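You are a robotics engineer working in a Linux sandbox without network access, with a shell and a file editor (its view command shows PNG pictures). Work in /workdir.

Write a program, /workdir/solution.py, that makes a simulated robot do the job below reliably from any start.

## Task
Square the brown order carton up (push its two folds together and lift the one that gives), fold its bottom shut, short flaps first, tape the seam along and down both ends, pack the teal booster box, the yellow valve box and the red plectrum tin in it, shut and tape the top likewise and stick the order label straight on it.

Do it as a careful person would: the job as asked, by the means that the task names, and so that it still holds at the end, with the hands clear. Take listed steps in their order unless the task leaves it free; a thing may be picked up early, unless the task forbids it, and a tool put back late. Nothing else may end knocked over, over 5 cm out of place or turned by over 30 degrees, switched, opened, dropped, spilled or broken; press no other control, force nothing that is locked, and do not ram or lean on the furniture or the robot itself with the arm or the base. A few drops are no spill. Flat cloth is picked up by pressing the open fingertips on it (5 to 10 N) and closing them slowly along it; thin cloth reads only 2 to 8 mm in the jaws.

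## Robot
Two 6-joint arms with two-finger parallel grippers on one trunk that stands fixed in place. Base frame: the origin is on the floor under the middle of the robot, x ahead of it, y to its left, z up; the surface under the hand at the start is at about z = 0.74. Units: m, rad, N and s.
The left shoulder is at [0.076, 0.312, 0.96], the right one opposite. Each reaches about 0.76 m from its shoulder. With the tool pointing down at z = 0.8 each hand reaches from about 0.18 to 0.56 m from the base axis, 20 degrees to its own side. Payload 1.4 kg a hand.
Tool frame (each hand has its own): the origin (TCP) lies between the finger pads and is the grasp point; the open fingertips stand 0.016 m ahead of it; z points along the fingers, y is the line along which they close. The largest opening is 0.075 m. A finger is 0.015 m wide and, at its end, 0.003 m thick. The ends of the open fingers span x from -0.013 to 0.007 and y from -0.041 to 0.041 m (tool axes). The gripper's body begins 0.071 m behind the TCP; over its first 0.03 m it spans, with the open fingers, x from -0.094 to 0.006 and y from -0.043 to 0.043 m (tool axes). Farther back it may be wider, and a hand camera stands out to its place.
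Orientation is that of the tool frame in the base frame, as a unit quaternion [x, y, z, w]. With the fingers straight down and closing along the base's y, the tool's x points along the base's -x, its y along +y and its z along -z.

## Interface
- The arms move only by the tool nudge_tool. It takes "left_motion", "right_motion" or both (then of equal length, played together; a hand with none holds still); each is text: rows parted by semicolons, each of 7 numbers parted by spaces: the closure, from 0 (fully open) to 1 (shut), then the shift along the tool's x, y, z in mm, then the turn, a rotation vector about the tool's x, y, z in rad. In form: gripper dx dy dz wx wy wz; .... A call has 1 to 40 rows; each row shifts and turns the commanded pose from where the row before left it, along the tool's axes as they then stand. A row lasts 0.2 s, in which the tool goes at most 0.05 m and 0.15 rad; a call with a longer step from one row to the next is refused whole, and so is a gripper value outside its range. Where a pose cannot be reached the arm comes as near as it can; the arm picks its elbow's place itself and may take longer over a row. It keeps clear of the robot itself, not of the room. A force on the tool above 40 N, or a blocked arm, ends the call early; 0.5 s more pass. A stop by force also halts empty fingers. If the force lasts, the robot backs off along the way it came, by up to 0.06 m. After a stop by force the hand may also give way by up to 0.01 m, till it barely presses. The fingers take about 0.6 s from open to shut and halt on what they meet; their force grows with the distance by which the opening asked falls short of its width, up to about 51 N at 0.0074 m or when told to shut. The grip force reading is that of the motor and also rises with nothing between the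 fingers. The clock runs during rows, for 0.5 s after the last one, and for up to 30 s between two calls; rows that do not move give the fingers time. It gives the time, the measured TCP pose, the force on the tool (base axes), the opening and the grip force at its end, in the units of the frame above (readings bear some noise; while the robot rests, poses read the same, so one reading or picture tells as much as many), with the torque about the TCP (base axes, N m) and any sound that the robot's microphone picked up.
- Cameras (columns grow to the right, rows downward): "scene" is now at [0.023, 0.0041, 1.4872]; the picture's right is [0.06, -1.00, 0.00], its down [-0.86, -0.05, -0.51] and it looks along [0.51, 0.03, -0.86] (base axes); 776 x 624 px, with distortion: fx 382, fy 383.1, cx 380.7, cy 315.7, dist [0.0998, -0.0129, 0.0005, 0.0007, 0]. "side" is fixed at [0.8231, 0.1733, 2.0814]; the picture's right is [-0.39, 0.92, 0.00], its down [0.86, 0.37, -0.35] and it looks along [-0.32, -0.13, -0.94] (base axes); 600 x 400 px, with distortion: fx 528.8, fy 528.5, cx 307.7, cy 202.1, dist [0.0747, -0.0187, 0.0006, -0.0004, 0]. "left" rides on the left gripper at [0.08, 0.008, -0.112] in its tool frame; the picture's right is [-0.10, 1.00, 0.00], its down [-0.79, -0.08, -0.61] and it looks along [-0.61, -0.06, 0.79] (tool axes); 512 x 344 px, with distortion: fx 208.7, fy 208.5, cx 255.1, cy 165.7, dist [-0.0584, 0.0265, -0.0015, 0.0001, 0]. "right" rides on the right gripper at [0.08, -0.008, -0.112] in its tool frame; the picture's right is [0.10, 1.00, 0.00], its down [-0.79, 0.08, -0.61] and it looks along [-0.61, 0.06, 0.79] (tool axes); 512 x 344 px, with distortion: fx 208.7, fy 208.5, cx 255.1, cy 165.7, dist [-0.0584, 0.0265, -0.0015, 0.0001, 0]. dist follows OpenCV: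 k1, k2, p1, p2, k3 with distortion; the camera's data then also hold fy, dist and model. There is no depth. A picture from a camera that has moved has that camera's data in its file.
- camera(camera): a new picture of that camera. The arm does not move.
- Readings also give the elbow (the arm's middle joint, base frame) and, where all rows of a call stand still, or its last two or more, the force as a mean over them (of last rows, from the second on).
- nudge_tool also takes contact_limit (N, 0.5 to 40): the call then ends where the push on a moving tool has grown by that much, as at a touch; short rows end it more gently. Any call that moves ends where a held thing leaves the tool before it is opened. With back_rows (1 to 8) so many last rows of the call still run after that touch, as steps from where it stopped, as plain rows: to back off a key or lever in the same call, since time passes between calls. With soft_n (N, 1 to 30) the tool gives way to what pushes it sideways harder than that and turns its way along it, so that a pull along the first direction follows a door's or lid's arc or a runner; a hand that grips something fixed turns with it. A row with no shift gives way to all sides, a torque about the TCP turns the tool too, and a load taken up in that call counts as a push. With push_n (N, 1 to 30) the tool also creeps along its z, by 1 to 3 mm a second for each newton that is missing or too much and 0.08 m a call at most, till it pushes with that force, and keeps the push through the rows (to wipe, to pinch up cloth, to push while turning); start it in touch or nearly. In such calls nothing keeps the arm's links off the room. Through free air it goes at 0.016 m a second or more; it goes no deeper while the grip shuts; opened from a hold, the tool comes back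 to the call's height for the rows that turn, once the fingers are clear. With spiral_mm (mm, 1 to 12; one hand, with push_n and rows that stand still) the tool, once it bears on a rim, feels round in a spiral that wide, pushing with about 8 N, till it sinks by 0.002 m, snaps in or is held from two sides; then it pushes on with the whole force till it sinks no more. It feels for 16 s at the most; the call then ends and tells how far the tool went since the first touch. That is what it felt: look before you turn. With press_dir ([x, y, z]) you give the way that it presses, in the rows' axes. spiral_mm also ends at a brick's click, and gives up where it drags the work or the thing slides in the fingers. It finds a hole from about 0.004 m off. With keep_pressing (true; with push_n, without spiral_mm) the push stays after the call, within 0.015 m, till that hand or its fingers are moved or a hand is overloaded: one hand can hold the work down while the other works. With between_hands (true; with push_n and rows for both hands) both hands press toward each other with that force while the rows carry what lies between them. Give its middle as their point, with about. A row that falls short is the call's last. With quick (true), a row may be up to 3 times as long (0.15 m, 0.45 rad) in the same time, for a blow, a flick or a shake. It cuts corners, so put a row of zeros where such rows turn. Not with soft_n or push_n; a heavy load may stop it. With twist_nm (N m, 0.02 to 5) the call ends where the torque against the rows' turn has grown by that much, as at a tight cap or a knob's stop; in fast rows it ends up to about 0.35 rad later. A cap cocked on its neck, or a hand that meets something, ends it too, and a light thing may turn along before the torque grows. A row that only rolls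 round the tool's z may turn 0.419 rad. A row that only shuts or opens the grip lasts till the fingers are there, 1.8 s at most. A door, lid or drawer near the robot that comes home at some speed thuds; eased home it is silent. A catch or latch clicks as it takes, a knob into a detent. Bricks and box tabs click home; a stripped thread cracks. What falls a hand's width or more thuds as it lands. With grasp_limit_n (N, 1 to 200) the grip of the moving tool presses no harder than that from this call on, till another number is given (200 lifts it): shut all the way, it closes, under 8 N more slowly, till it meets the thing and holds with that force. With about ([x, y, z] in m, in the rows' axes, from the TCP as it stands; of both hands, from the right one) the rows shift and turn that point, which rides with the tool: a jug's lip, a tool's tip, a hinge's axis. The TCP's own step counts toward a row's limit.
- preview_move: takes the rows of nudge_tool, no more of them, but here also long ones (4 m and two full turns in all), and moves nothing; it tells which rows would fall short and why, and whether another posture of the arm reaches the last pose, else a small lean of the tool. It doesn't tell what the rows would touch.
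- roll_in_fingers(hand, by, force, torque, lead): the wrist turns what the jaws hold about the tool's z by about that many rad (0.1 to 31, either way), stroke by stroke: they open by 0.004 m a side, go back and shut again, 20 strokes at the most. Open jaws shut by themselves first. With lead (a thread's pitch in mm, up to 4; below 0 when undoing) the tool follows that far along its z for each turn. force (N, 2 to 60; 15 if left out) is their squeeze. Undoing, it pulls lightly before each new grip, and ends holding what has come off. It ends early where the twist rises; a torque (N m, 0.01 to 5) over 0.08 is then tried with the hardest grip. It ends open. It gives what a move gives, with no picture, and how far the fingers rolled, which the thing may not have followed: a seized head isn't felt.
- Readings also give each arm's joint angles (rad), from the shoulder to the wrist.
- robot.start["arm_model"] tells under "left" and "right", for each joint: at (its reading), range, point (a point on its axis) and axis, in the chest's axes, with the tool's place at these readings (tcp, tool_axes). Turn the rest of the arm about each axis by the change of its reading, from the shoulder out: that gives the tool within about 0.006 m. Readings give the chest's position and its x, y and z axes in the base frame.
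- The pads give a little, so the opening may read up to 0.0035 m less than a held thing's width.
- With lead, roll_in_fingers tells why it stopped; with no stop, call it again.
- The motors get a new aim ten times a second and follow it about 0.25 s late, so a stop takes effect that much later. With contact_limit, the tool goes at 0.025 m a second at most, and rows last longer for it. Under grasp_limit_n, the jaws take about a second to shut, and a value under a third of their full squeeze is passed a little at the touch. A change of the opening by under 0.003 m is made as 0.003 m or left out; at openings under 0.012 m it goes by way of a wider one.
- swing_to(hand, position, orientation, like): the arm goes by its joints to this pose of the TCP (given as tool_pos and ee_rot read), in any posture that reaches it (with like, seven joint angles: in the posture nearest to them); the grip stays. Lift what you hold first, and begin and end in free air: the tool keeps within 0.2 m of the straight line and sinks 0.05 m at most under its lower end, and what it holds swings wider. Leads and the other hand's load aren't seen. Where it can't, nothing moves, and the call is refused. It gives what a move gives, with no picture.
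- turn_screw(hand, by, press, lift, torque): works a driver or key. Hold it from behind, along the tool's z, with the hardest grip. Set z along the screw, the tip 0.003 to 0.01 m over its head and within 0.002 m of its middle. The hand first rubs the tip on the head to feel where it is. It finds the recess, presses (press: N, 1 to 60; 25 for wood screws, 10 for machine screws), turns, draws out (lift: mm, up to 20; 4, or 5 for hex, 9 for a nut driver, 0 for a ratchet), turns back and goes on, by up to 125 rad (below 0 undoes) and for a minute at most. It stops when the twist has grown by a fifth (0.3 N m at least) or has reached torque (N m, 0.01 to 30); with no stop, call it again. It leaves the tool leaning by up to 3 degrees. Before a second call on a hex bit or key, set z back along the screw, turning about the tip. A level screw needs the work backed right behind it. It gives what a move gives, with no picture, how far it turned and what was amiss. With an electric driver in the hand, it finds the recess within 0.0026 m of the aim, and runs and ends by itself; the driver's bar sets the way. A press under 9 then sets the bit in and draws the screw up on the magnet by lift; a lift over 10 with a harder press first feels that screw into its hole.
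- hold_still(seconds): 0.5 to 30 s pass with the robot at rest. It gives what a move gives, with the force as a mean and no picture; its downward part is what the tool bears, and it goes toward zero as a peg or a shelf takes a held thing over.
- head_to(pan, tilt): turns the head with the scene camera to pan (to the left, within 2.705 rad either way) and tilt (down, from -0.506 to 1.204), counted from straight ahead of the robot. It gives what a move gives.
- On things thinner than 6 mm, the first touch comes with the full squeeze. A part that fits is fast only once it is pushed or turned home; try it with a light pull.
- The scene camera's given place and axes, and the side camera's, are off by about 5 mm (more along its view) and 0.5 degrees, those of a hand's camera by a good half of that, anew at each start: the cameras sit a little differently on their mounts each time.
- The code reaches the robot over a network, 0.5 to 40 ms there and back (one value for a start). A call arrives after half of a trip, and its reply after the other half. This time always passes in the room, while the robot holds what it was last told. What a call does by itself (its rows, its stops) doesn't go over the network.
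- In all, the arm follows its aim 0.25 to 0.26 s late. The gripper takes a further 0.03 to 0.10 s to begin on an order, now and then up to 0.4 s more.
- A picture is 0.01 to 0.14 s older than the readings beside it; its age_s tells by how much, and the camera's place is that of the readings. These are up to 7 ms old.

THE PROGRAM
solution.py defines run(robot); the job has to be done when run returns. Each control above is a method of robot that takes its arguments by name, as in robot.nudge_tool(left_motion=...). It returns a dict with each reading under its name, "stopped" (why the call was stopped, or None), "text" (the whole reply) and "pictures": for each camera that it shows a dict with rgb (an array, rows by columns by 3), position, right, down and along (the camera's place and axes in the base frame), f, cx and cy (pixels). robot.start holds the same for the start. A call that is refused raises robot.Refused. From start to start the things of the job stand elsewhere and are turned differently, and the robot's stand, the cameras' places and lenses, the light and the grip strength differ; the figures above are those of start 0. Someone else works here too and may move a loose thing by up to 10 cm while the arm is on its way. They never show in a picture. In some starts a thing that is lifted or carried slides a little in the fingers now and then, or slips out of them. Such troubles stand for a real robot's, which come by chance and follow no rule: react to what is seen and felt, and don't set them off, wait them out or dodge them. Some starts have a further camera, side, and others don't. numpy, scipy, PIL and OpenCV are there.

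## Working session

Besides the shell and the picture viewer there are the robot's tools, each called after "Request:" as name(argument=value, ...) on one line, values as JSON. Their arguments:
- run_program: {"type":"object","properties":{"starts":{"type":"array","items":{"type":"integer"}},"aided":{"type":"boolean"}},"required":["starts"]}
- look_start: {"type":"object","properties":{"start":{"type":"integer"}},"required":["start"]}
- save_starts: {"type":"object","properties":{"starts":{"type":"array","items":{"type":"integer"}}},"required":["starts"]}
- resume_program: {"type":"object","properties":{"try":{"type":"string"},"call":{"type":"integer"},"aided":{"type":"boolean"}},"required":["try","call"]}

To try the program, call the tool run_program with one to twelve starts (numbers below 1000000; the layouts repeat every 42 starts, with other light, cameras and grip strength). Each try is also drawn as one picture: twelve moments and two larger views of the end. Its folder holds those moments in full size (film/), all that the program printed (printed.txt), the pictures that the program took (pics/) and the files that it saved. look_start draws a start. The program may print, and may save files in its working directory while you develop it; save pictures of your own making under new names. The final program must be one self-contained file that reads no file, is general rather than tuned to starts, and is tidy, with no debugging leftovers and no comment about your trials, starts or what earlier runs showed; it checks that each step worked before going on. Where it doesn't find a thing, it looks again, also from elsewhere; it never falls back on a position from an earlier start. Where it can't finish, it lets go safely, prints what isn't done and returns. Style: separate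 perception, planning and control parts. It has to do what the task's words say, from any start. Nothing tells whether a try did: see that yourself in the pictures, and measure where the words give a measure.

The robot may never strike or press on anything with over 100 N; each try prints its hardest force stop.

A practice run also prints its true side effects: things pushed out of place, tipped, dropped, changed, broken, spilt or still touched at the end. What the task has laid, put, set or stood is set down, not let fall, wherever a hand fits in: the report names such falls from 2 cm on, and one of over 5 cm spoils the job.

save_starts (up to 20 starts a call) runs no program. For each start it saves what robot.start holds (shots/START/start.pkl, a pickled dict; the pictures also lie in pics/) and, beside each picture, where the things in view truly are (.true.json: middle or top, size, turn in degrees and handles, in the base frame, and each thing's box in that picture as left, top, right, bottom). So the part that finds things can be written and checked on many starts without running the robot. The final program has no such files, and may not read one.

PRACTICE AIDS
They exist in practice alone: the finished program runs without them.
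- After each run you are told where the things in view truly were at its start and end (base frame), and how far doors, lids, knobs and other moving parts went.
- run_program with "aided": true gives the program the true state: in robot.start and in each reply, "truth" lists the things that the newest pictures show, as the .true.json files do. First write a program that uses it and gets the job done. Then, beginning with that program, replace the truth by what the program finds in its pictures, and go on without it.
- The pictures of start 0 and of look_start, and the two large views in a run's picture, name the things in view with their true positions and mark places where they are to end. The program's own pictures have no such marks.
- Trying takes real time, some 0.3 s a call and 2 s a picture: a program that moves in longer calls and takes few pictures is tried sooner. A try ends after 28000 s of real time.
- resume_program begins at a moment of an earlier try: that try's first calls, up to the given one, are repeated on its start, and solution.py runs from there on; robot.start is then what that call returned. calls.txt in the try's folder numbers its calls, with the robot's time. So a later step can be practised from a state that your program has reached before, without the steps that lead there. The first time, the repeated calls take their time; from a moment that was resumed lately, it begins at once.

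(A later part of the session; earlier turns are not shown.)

```bash
cd /workdir; ls dev; wc -l dev/*.py solution.py
```

```text
aid.py
core.py
core_v1.py
dry.py
e1.py
e10.py
e11.py
e12.py
e13.py
e14.py
e15.py
e16.py
e17.py
e18.py
e19.py
e2.py
e20.py
e21.py
e22.py
e23.py
e24.py
e25.py
e26.py
e27.py
e28.py
e29.py
e3.py
e30.py
e31.py
e32.py
e33.py
e34.py
e35.py
e36.py
e37.py
e38.py
e39.py
e4.py
e5.py
e6.py
e7.py
e8.py
e9.py
ed.py
eyes.py
eyes_true.py
fric.py
hooks.py
kin.py
lg.py
lg2.py
lg3.py
lib0.py
lib1.py
mk.py
mk2.py
mk3.py
mont.py
moves.py
plan.py
s1.py
s2.py
s3.py
s4.py
steps.py
stiff.py
stiff2.py
things.py
vision.py
vt.py
x1.py
x2.py
x3.py
x4.py
    52 dev/aid.py
   416 dev/core.py
   291 dev/core_v1.py
    88 dev/dry.py
    32 dev/e1.py
    21 dev/e10.py
    14 dev/e11.py
    30 dev/e12.py
    42 dev/e13.py
    18 dev/e14.py
    29 dev/e15.py
    21 dev/e16.py
    34 dev/e17.py
    17 dev/e18.py
    22 dev/e19.py
    36 dev/e2.py
    30 dev/e20.py
    29 dev/e21.py
    19 dev/e22.py
    23 dev/e23.py
    16 dev/e24.py
    21 dev/e25.py
    10 dev/e26.py
    52 dev/e27.py
    25 dev/e28.py
    25 dev/e29.py
    14 dev/e3.py
    32 dev/e30.py
    29 dev/e31.py
    26 dev/e32.py
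    17 dev/e33.py
    18 dev/e34.py
    30 dev/e35.py
    42 dev/e36.py
    10 dev/e37.py
    15 dev/e38.py
    22 dev/e39.py
    14 dev/e4.py
    11 dev/e5.py
    22 dev/e6.py
     3 dev/e7.py
    14 dev/e8.py
    18 dev/e9.py
     5 dev/ed.py
   153 dev/eyes.py
    84 dev/eyes_true.py
    16 dev/fric.py
   142 dev/hooks.py
    27 dev/kin.py
    10 dev/lg.py
    10 dev/lg2.py
    14 dev/lg3.py
    89 dev/lib0.py
   173 dev/lib1.py
    22 dev/mk.py
    21 dev/mk2.py
    17 dev/mk3.py
    17 dev/mont.py
   367 dev/moves.py
   105 dev/plan.py
    46 dev/s1.py
    18 dev/s2.py
    15 dev/s3.py
    10 dev/s4.py
   524 dev/steps.py
    12 dev/stiff.py
    12 dev/stiff2.py
    26 dev/things.py
   419 dev/vision.py
    35 dev/vt.py
    24 dev/x1.py
    28 dev/x2.py
    29 dev/x3.py
    15 dev/x4.py
  2156 solution.py
  6391 total
```

```bash
cd /workdir; cat dev/steps.py
```

```text
# ======================================================================================
# Control
# ======================================================================================
class Job:
    """Each step looks, plans, acts and checks its result. One that fails its check is begun anew."""
    TRIES = 3

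    def __init__(self, robot):
        self.arms = Arms(robot)
        self.eyes = Eyes(robot, self.arms)
        self.room = self.spot = self.crosswise = self.parking = None
        self.carton = self.flaps = self.gun = self.gun_home = self.gun_grip = None
        self.level, self.openings_tried, self.lifted = BOTTOM_UP, 0, set()

    def steps(self):
        def shutting(end):
            return [('folding the short flaps of the ' + end, self.fold_short_flaps),
                    ('folding the long flaps of the ' + end, self.fold_long_flaps), ('taping the ' + end, self.tape)]

        return [('finding the things', self.survey), ('squaring the carton up', self.square_up),
                ('standing the carton on end', self.stand_up), *shutting('bottom'), ('turning the carton over', self.turn_over),
                *[('packing the ' + name, functools.partial(self.pack, name)) for name in Packing.PLACES], *shutting('top'),
                ('putting the tape gun back', self.put_gun_back), ('sticking the label on', self.stick_label)]

    def attempt(self, step):
        for tries_left in reversed(range(self.TRIES)):
            try:
                return step()
            except Failed as trouble:
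                say('RETRY', self.arms.state['t'], trouble)
                self.let_go()
                if not tries_left:
                    raise

    def let_go(self):
        """Lifts both hands clear from wherever they are, and lays the gun down if it is still held."""
        arms = self.arms
        arms.relax()
        if self.gun_grip is not None and arms.width('right') < 0.012:
            self.gun_grip, arms.load['right'] = None, NO_LOAD
        free = HANDS if self.gun_grip is None else ('left',)
        with contextlib.suppress(Failed):
            arms.opening.update({h: min(JAWS, arms.width(h) + 0.015) for h in free})
            arms.move(rest=3, **{h: arms.pose(h) for h in HANDS})
        for hand in HANDS:
            with contextlib.suppress(Failed):
                T, point = arms.pose(hand), NAIL if hand in free else at(inv(self.gun_grip), ROLLER)
                above = shifted(T, max(0.0, CLEAR - at(T, point)[2]) * Z)
                arms.move(step=0.02, **{hand: pose(above[:3, 3], eased(hand, above[:3, 3], T[:3, :3], ZERO))})
        with contextlib.suppress(Failed):
            self.withdraw(*free)
            if self.gun_grip is not None:
                self.park_gun()

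    def withdraw(self, *hands):
        self.arms.relax()
        self.arms.swing(**{h: resting(h) for h in hands or HANDS})
        for hand in hands or HANDS:
            if not near(self.arms.pose(hand), resting(hand), 0.012, 4):
                say('lost aim', hand, apart(self.arms.pose(hand), resting(hand)))
                self.arms.find_aim(hand)

    def approach_carton(self, **goals):
        check(self.arms.swing(**goals), 'the hands cannot get to the carton')
        check(not self.eyes.carton_has_moved(), 'the carton was moved')

    def look_at_carton(self, expected=None):
        self.carton, self.flaps = self.eyes.carton(self.level, yaw_of(self.carton if expected is None else expected))

    def survey(self):
        self.withdraw()
        self.eyes.calibrate()
        self.gun_home = self.gun = self.eyes.gun()
        self.room = self.eyes.room().plus(at(self.eyes.label(), FEEDER_OUTLINE))
        self.carton, _ = self.eyes.tube()
        self.spot = plan_work_spot(self.crowded_room())
        self.crosswise = plan_crosswise(self.crowded_room(), self.spot)
        self.parking = plan_parking(self.room, self.gun_home, self.spot)
        say('spot', self.spot[:2, 3], yaw_of(self.spot), 'crosswise', self.crosswise[:2, 3], yaw_of(self.crosswise))

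    def crowded_room(self):
        return self.room.plus(at(self.gun, GUN_OUTLINE))

    # ---------------------------------------------------------------- setting the carton up
    def drag(self, target, spots, pull, press):
        arms, drag = self.arms, Drag(self.carton, target, spots)
        arms.opening.update(left=0, right=0)
        self.approach_carton(**drag.goals(0, up=0.07))
        arms.both([drag.goals(0, up=0.012)], step=0.02)
        arms.both([drag.goals(0, press=2), drag.goals(0, press)], step=0.008)
        arms.both([drag.goals(done, press, pull) for done in np.linspace(0, 1, 7)], step=0.01, rest=1)
        arms.both([drag.goals(1, press=3), drag.goals(1, up=0.01), drag.goals(1, up=0.07)], step=0.02)
        self.withdraw()

    def straighten_blank(self):
        for _ in range(3):
            target = plan_blank_spot(self.crowded_room(), self.carton)
            if near(self.carton, target, 0.008, 3):
                return
            self.drag(target, {'left': np.array([-0.05, 0, 0.0105]), 'right': np.array([0.19, 0, 0.0135])}, 1.8, 5)
            self.carton, _ = self.eyes.tube()

    def push_folds(self, plan, stages, rise):
        """Tells how far apart the two hands end."""
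        for angle, force in stages:
            self.arms.opening['right'] = plan.opening(angle)
            self.arms.both([plan.push(angle, force, rise)], step=0.008, rest=1)
            peek(angle)
        return np.linalg.norm(self.arms.tip('right', plan.pad(angle)) - self.arms.tip('left', plan.STOP))

    def meet_right_fold(self, plan):
        """Feels the table, and brings the fingertip to the fold at the height of its crease. Tells how much too high it is read."""
        arms = self.arms
        arms.move(left=plan.stop(press=1, back=0.014), right=plan.beside(2, 0.02, -0.008, press=2.5), step=0.008, rest=1)
        rise = aim = arms.miss('right', plan.pad(0))[2] + plan.higher
        arms.move(left=plan.stop(3, 4), right=plan.beside(2, 0.02, aim), step=0.008)
        for _ in range(5):
            arms.move(right=[plan.beside(2, 0.016, aim), plan.beside(2, 0, aim)], step=0.004, rest=1)
            too_high = arms.miss('right', plan.pad(0))[2] + aim - rise
            say('too high', too_high)
            if abs(too_high) < 0.0013:
                break
            aim -= 0.8 * too_high
        return rise

    def raise_tube(self, plan, angle):
        """Pushes the folds together and lifts the right one."""
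        arms = self.arms
        arms.opening.update(left=0, right=plan.opening(angle))
        self.approach_carton(left=plan.stop(back=0.014, up=0.09), right=plan.beside(angle, 0.02, 0.09))
        arms.move(left=plan.stop(back=0.014, up=0.015), right=plan.beside(angle, 0.02, 0.012), step=0.02)
        if angle > plan.FLAT:
            arms.move(left=[plan.stop(press=1, back=0.014), plan.stop(3, 4)], right=plan.beside(angle, 0.02, -0.004), step=0.008)
            self.push_folds(plan, [(angle, 3)] + [stage for stage in plan.give + plan.RAISE if stage[0] > angle], -0.004)
            return
        rise = self.meet_right_fold(plan)
        span = self.push_folds(plan, plan.START, rise)
        shrunk = span - self.push_folds(plan, plan.give, rise) if span > 0.33 else 0.0
        say('rise', rise, 'span', span, 'shrunk', shrunk)
        if shrunk < 0.005:
            self.push_folds(plan, plan.START[::-1], rise)
            arms.move(left=[plan.stop(2, 2), plan.stop(back=0.012, up=0.004)],
                      right=[plan.beside(2, 0.004, rise), plan.beside(2, 0.018, rise)], step=0.01)
            raise Failed('the flat carton does not open')
        self.push_folds(plan, plan.RAISE, rise)

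    def square_up(self):
        arms, way = self.arms, Squaring.WAYS[self.openings_tried % len(Squaring.WAYS)]
        self.carton, angle = self.eyes.tube()
        if angle <= Squaring.FLAT:
            self.straighten_blank()
        self.openings_tried += 1
        plan = Squaring(self.carton, way)
        self.raise_tube(plan, min(angle, 75))
        arms.move(left=plan.stop(3, 4), right=plan.straddle(90, press=2), step=0.008)
        peek('straddle')
        shift = plan_shift(self.crowded_room(), self.carton, self.spot)
        if shift:
            say('shift', shift)
            arms.move(left=plan.stop(2, up=0.015), step=0.01)
            plan = Squaring(self.carton @ pose(shift * X), way)
            arms.move(left=plan.stop(4, up=0.015), right=plan.straddle(90), step=0.01)
        arms.move(right=plan.straddle(95, press=6), step=0.01)
        arms.move(left=[plan.stop(back=0.02, up=0.025), plan.stop(back=0.14, up=0.2)])
        arms.move(right=[plan.straddle(angle, press=5) for angle in (110, 125, 135)], step=0.01)
        peek('over')
        arms.wait(9)
        arms.move(right=[plan.straddle(angle, torque=0.1).shifted(0.012 * Z) for angle in (125, 110, 95)], step=0.01)
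        arms.shift(right=0.05 * (Z + plan.along), step=0.02)
        self.withdraw()
        self.carton, angle = self.eyes.tube()
        check(angle > 78, 'the carton did not stay square')

    def stand_up(self):
        arms = self.arms
        if self.eyes.carton_stands():
            return self.look_at_carton(self.crosswise)
        self.carton, _ = self.eyes.tube()
        tube, end = self.carton, shifted(self.crosswise, 0.01 * X)
        before = shifted(standing_up(tube, end, 0, 0), -0.012 * Z)
        arms.opening['right'] = JAWS
        self.approach_carton(right=shifted(before, 0.06 * Z - 0.07 * tube[:3, 1]))
        arms.move(right=[shifted(before, -0.06 * tube[:3, 1]), before], step=0.015)
        arms.opening['right'] = 0
        arms.move(right=standing_up(tube, end, 0, 0), step=0.004, rest=2)
        say('width', arms.width('right'))
        check(arms.width('right') > PINCHED, 'the hand missed the flap')
        arms.move(right=[standing_up(tube, end, done, 0.015) for done in np.linspace(0.1, 1, 10)], step=0.025, spin=0.1)
        arms.move(right=standing_up(tube, end, 1, -0.004), step=0.008)
        arms.jaws(right=0.04)
        arms.shift(right=0.055 * Z, step=0.015)
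        self.withdraw('right')
        self.look_at_carton(self.crosswise)

    def turn_carton(self, target, *within):
        """By the flap, with the left hand. What a small move is seen to miss is allowed for in the next."""
        arms, lift, aim = self.arms, 0.003 * Z * (self.level == BOTTOM_UP), target
        self.look_at_carton()
        for _ in range(3):
            if near(self.carton, target, *within):
                return
            small = near(self.carton, target, 0.04, 15)
            way = [flap_pinch(blend(self.carton, aim, done), self.level) for done in np.linspace(0, 1, 8)]
            arms.opening['left'] = 0.05
            self.approach_carton(left=shifted(way[0], 0.08 * Z))
            arms.move(left=way[0], step=0.015)
            arms.jaws(left=0, rest=2)
            check(arms.width('left') > PINCHED, 'the hand missed the flap')
            arms.move(left=[shifted(T, lift) for T in way], step=0.02, spin=0.08)
            arms.strive(left=way[-1], rounds=2)
            peek('turned')
            arms.relax()
            arms.jaws(left=0.05)
            arms.shift(left=0.08 * Z)
            self.withdraw('left')
            self.look_at_carton(target)
            if small and near(self.carton, target, 0.04, 15):
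                aim = target @ inv(self.carton) @ aim
        check(near(self.carton, target, 0.04, 12), 'the carton could not be brought to its place')

    # ---------------------------------------------------------------- shutting an end
    def fold_short_flaps(self):
        arms = self.arms
        self.turn_carton(self.crosswise, 0.03, 8)

        def press(angle, force=0.0, off=0.0):
            return press_short_flaps(self.carton, self.level, angle, force, off)

        arms.opening.update(left=0.04, right=0.04)
        clear = {h: goal.shifted(0.05 * Z) for h, goal in press(0, off=0.04).items()}
        self.approach_carton(**clear)
        arms.both([press(0, off=0.03)])
        arms.both([press(0, 3), press(25, 3)], step=0.008)
        arms.both([press(50, 3), press(75, 3), press(100, 5), press(140, 6)], step=0.01)
        peek('deep')
        arms.wait(8)
        arms.both([press(90, off=0.005), press(70, off=0.05)], step=0.015)
        arms.move(**clear)
        self.withdraw()
        self.look_at_carton()
        check(min(self.flaps['ends'].values()) > 55, 'a short flap did not stay folded')

    def fold_long_flaps(self):
        if self.flaps['flanks']['right'] < 15:
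            self.turn_carton(self.spot, 0.015, 5)
        for hand in ('right', 'left'):
            self.look_at_carton()
            if self.flaps['flanks'][hand] < 40:
                self.fold_long_flap(hand)
                self.look_at_carton()
                check(self.flaps['flanks'][hand] > 40, 'a long flap did not stay folded')

    def feel_walls(self, plan):
        """The fingertips are not quite where they are read: clasping the carton tells by how much."""
        self.arms.both([plan.walls(off=0.02)], step=0.02)
        self.arms.both([plan.walls(4, off=-0.006)], step=0.008, rest=2)
        for hand in HANDS:
            plan.play[hand] += self.arms.miss(hand) @ plan.inward[hand] + 0.006
        say('play', *plan.play.values())

    def fold_long_flap(self, hand):
        arms, plan = self.arms, LongFlap(self.carton, self.level, hand, self.flaps['flanks'][other_hand(hand)])
        arms.opening.update(plan.openings)
        self.approach_carton(**plan.clear())
        self.feel_walls(plan)
        arms.both([plan.walls(off=0.014), plan.goals(0, off=0.014), plan.goals(0, 1)], step=0.012)
        shift = 0.0
        for angle, force in plan.PUSHES:
            arms.both([plan.goals(angle, force, shift=shift)], step=0.008, rest=1)
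            shift = arms.miss(plan.other) @ plan.inward[hand]
            fpeek(angle, plan)
            if np.linalg.norm(arms.miss(hand)) > 0.025:
                arms.both([plan.goals(0, off=0.02), plan.clear()], step=0.015)
                raise Failed('a long flap is stuck')
        arms.wait(9)
        arms.both([plan.goals(65, off=0.005, shift=shift), plan.goals(35, off=0.03)], step=0.015)
        arms.move(**plan.clear())
        self.withdraw()

    # ---------------------------------------------------------------- the tape gun
    def take_gun(self, grip):
        arms = self.arms
        self.gun = self.eyes.gun()
        arms.opening['right'] = 0.06
        arms.swing(right=shifted(self.gun @ grip, 0.09 * Z))
        seen = self.eyes.gun_at_hand(self.gun)
        arms.move(right=[shifted(seen @ grip, 0.04 * Z), seen @ grip], step=0.02, rest=1)
        arms.jaws(right=0, rest=2)
        say('width', arms.width('right'))
        check(0.018 < arms.width('right') < 0.028, 'the hand missed the tape gun')
        self.gun_grip, arms.load['right'] = grip, (GUN_WEIGHT, at(inv(grip), GUN_BALANCE))

    def lay_gun(self, target):
        arms, tool = self.arms, target @ self.gun_grip
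        arms.move(right=shifted(tool, 0.025 * Z), step=0.02, spin=0.08)
        arms.move(right=tool, step=0.008)
        self.gun, self.gun_grip, arms.load['right'] = target, None, NO_LOAD
        arms.move(right=tool, rest=1)
        arms.jaws(right=0.06)
        arms.shift(right=0.1 * Z)
        self.withdraw('right')
        self.gun = self.eyes.gun()

    def move_gun(self, target):
        self.take_gun(CARRY)
        self.arms.move(right=shifted(self.arms.goal['right'].T, 0.025 * Z), step=0.015)
        self.lay_gun(target)

    def park_gun(self):
        self.arms.swing(right=shifted(self.parking @ self.gun_grip, self.level * Z), step=0.025)
        self.lay_gun(self.parking)

    def put_gun_back(self):
        self.move_gun(self.gun_home)
        check(near(self.gun, self.gun_home, 0.03, 15), 'the tape gun is not back in its place')

    def roll(self, lane, *stages):
        """Moves the roller on, steers it back towards the seam, and tells its s and z."""
        self.arms.move(right=[lane.gun(*stage) for stage in stages], step=0.008, spin=0.05, rest=1)
        s, z, aside = lane.roller(self.arms.pose('right'))
        lane.drift = np.clip(lane.drift + 0.5 * aside, -0.015, 0.015)
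        gpeek('%.3f %.3f' % stages[-1][:2], lane)
        check(abs(s - stages[-1][0]) < 0.04, 'the tape gun is stuck')
        return s, z

    def tape_far_end(self, lane):
        """Up the wall and over the rim. The roller must not leave the card for long, so it feels its way over."""
        self.roll(lane, (-lane.WALL - 0.025, 0.0, 3), (-lane.WALL - 0.025, -lane.tail, 3))
        s, _ = self.roll(lane, (-lane.WALL, -lane.tail, 2, 2), (-lane.WALL, -lane.tail, 2, 6))
        lane.ahead = s + lane.WALL - 6 * lane.FLEX
        say('ahead', lane.ahead)
        self.roll(lane, (-lane.WALL, 0.02 - lane.tail, 2, 6, 1))
        self.arms.sounds.clear()
        self.roll(lane, (-lane.WALL, -0.014, 2, 5, 1))
        for z in np.arange(-0.004, 0.035, 0.004):
            s, height = self.roll(lane, (-lane.WALL + np.clip(0.6 * z, 0, 0.01), z, 2, 1.6))
            if s > -END + 0.007:
                break
        self.roll(lane, (s + 0.002, height, 3, 0.4, -3), (s + 0.012, lane.TOP, 4, 0, -5))
        self.roll(lane, (-0.035, lane.TOP, 8, 0, -6))

    def sight_gun(self, lane, finder, *hints):
        """The gun is not quite where it is read, and that changes as it leans."""
        tool = self.arms.pose('right')
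        lane.grip, lane.ahead = inv(finder(tool @ inv(lane.grip), *hints)) @ tool, 0.0

    def tape_near_end(self, lane):
        """Over the rim, leaning so that the blade stays clear, and down the wall."""
        self.roll(lane, (0.005, lane.TOP, 24, 0, -6))
        self.roll(lane, (0.035, lane.TOP, 38, 0, -6))
        self.roll(lane, (0.06, lane.TOP, 48, 0, -6))
        with contextlib.suppress(Failed):
            self.sight_gun(lane, self.eyes.rolling_gun, lane.place(0, lane.TOP - 0.002)[2])
        self.roll(lane, (0.075, lane.TOP, 49, 0, -6))
        _, z = self.roll(lane, (0.09, lane.TOP, 49, 0, -5))
        lane.higher += z - lane.TOP + 2 * lane.FLEX
        for ahead in np.arange(0.1, END + 0.04, 0.005):
            s, z = self.roll(lane, (ahead, lane.TOP, 50, 0, -4))
            if z < 0:
                break
        lane.ahead += s - lane.WALL
        self.roll(lane, (lane.WALL, -0.008, 53, -1, -1.5), (lane.WALL, -0.014, 54, -4.5, -1))
        self.roll(lane, (lane.WALL, -0.035, 54, -5.5, -1))
        self.roll(lane, (lane.WALL, -lane.tail - 0.005, 54, -5.5, -1))

    def cut_tape(self, lane):
        """Raising the gun brings its blade against the tape."""
        self.arms.sounds.clear()
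        for lean in (44, 37, 30, 22):
            self.roll(lane, (lane.WALL, -lane.tail - 0.005, lean, -4))
            if 'snap' in self.arms.sounds:
                break
        self.arms.move(right=lane.gun(lane.WALL + 0.025, -lane.tail, 32), step=0.012)

    def tape(self):
        arms = self.arms
        if not near(self.gun, self.parking, 0.04, 10):
            self.move_gun(self.parking)
        self.look_at_carton()
        self.take_gun(TAPING)
        lane = Lane(self.carton, self.level)
        arms.move(right=shifted(arms.goal['right'].T, (self.level + 0.03) * Z), step=0.02)
        arms.opening['left'] = 0.065
        self.approach_carton(left=lane.over_both_flaps(0.08), right=lane.gun(-0.16, 0.03, 20, aside=0.12), step=0.025)
        arms.move(left=[lane.over_both_flaps(0.035, 4), lane.over_both_flaps(0.015, 10), lane.over_both_flaps(0, 16)], step=0.008)
        arms.move(right=lane.gun(-0.15, 0.04, 3), step=0.015, rest=2)
        self.sight_gun(lane, self.eyes.held_gun)
        self.tape_far_end(lane)
        taken = 'rip' in arms.sounds
        arms.move(left=[lane.over_both_flaps(0, 8), lane.over_both_flaps(0.015), lane.over_both_flaps(0.025, aside=-0.03)], step=0.01)
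        arms.opening['left'] = 0
        arms.move(left=[lane.over_both_flaps(0.03, aside=-0.11), lane.beside_the_tape(0.03)])
        arms.move(left=[lane.beside_the_tape(0.005), lane.beside_the_tape(0, 18)], step=0.01)
        self.tape_near_end(lane)
        whole = taken and 'snap' not in arms.sounds
        self.cut_tape(lane)
        arms.move(left=[lane.beside_the_tape(0), lane.beside_the_tape(0.04), lane.beside_the_tape(0.07).shifted(-0.08 * lane.across)], step=0.02)
        self.withdraw('left')
        arms.move(right=[lane.gun(lane.WALL + 0.025, 0.05, 25), lane.gun(-0.03, 0.06, 25, aside=0.13)], step=0.02)
        self.park_gun()
        self.look_at_carton()
        check(whole, 'the tape tore')
        check(self.eyes.seam_is_taped(self.carton, self.level), 'the tape does not cover the seam')

    # ---------------------------------------------------------------- turning over and packing
    def turn_over(self):
        arms = self.arms
        if not self.eyes.carton_is_upright(yaw_of(self.carton)):
            self.look_at_carton()
            plan = Flip(self.carton)
            arms.opening.update(left=0, right=0)
            self.approach_carton(**plan.clear(plan.RISE[0][0]))
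            arms.both([plan.walls(off=0.04)], step=0.02)
            self.feel_walls(plan)
            for s, z in plan.RISE:
                arms.both([plan.clasp(s, z, 4.5)], step=0.008, rest=1)
                peek('rise')
            arms.wait(1.5)
            for s, z in plan.SINK:
                arms.both([plan.clasp(s, z, 4.5)], step=0.008, rest=1)
                peek('sink')
            arms.both([plan.clasp(*plan.SINK[-1], off=0.03)], step=0.012)
            arms.both([plan.clear(plan.SINK[-1][0])])
            self.withdraw()
            check(self.eyes.carton_is_upright(yaw_of(self.carton)), 'the carton did not swing round')
        self.level = UPRIGHT
        self.look_at_carton()

    def reach_for(self, name):
        """Brings the left hand over the item and plans its grip by the hand's own camera."""
        arms, item = self.arms, self.eyes.item(name, self.gun)
        plan = Packing(name, item, self.carton)
        arms.opening['left'] = min(JAWS, plan.size[1] + 0.028)
        arms.swing(left=plan.raised(plan.pick[2, 3] + 0.1))
        arms.move(left=shifted(plan.pick, 0.06 * Z), step=0.02, rest=1)
        return Packing(name, self.eyes.item_at_hand(name, item), self.carton, plan.manner)

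    def is_packed(self, name):
        self.arms.swing(left=looking_into(self.carton))
        inside = self.eyes.item_is_inside(name, self.carton)
        ipeek()
        self.withdraw('left')
        return inside

    def pack(self, name):
        arms = self.arms
        self.look_at_carton()
        if name in self.lifted and self.is_packed(name):
            return
        self.turn_carton(plan_packing_spot(self.crowded_room(), self.carton), 0.02, 8)
        plan = self.reach_for(name)
        way = plan.way_in()
        arms.move(left=[shifted(plan.pick, 0.035 * Z), plan.pick], step=0.012, rest=1)
        arms.jaws(left=0, rest=2)
        width = arms.width('left')
        say(name, 'width', width, 'tilt', plan.tilt, plan.manner[1:], arms.miss('left'))
        check(abs(width - plan.size[1:]).min() < 0.007, 'the hand missed the ' + name)
        self.lifted.add(name)
        arms.load['left'] = (1.0, plan.held[:3, 3])
        try:
            arms.move(left=shifted(plan.pick, 0.06 * Z), step=0.015)
            arms.move(left=plan.raised(way[0][2, 3]))
            self.approach_carton(left=way[0])
            arms.move(left=way[1:3], step=0.02)
            arms.move(left=way[3:], step=0.01, rest=1)
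            peek('down')
        except Failed:
            if arms.width('left') > width - 0.01:
                self.take_back(plan, way[0][2, 3])
            raise
        finally:
            arms.load['left'] = NO_LOAD
        arms.jaws(left=width + 0.012, rest=2)
        arms.move(left=way[-2::-1], step=0.02)
        check(self.is_packed(name), 'the %s is not in the carton' % name)

    def take_back(self, plan, height):
        """Sets the held item down where it came from."""
        T = self.arms.pose('left')
        self.arms.move(left=shifted(T, (height - T[2, 3]) * Z), step=0.02)
        self.arms.swing(left=plan.raised(height))
        self.arms.move(left=[shifted(plan.pick, 0.05 * Z), plan.pick], step=0.015)

    # ---------------------------------------------------------------- the label
    def stick_label(self):
        arms, label = self.arms, self.eyes.label()
        self.look_at_carton()
        plan = plan_labelling(self.crowded_room(), label, self.carton)
        say('plan', plan.C[:2, 3], yaw_of(plan.C), plan.roll, plan.swivel, plan.cost())
        for _ in range(2):
            if not near(self.carton, plan.C, 0.012, 4):
                top = UPRIGHT + BOARD / 2
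                self.drag(plan.C, {'left': np.array([-0.07, 0.05, top]), 'right': np.array([0.05, -0.05, top])}, 2.5, 7)
                self.look_at_carton(plan.C)
        plan.C, way = self.carton, plan.way_to_pinch()
        arms.opening.update(left=0, right=0.04)
        arms.swing(right=way[0])
        arms.move(right=way[1], step=0.012, rest=1)
        plan.label = pose(self.eyes.label_at_hand(label)[:3, 3], label[:3, :3])
        arms.strive(right=plan.pinch(), within=0.002, rounds=2)
        arms.jaws(right=0, rest=2)
        peek('pinch')
        say('width', arms.width('right'))
        arms.move(right=[plan.pinch(*stage) for stage in plan.PEEL], step=0.006)
        arms.relax()
        check(self.eyes.label_is_gone(plan.label), 'the hand missed the label')
        arms.swing(right=plan.lay(42, 0.04), step=0.02)
        ipeek('right')
        ipeek('scene')
        arms.move(right=[plan.lay(slope) for slope in (42, 30, 18, 8, 4)], step=0.006, rest=1)
        arms.swing(left=plan.press(0.01, up=0.05))
        arms.move(left=[plan.press(0.01, up=0.01), plan.press(0.01, 6)], step=0.01, rest=1)
        arms.jaws(right=0.012, rest=2)
        arms.move(right=plan.lay(4, 0.012, 0.04), step=0.005)
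        arms.move(right=plan.lay(4, 0.08, 0.06))
        self.withdraw('right')
        arms.move(left=[plan.press(along, 5) for along in (0.05, -0.055)], step=0.012, rest=1)
        arms.move(left=[plan.press(-0.055), plan.press(-0.055, up=0.07)])
        self.withdraw()
        ipeek('scene')
        self.look_at_carton()
        check(abs(yaw_of(self.eyes.label_on(self.carton))) < 10, 'the label is not straight')
```

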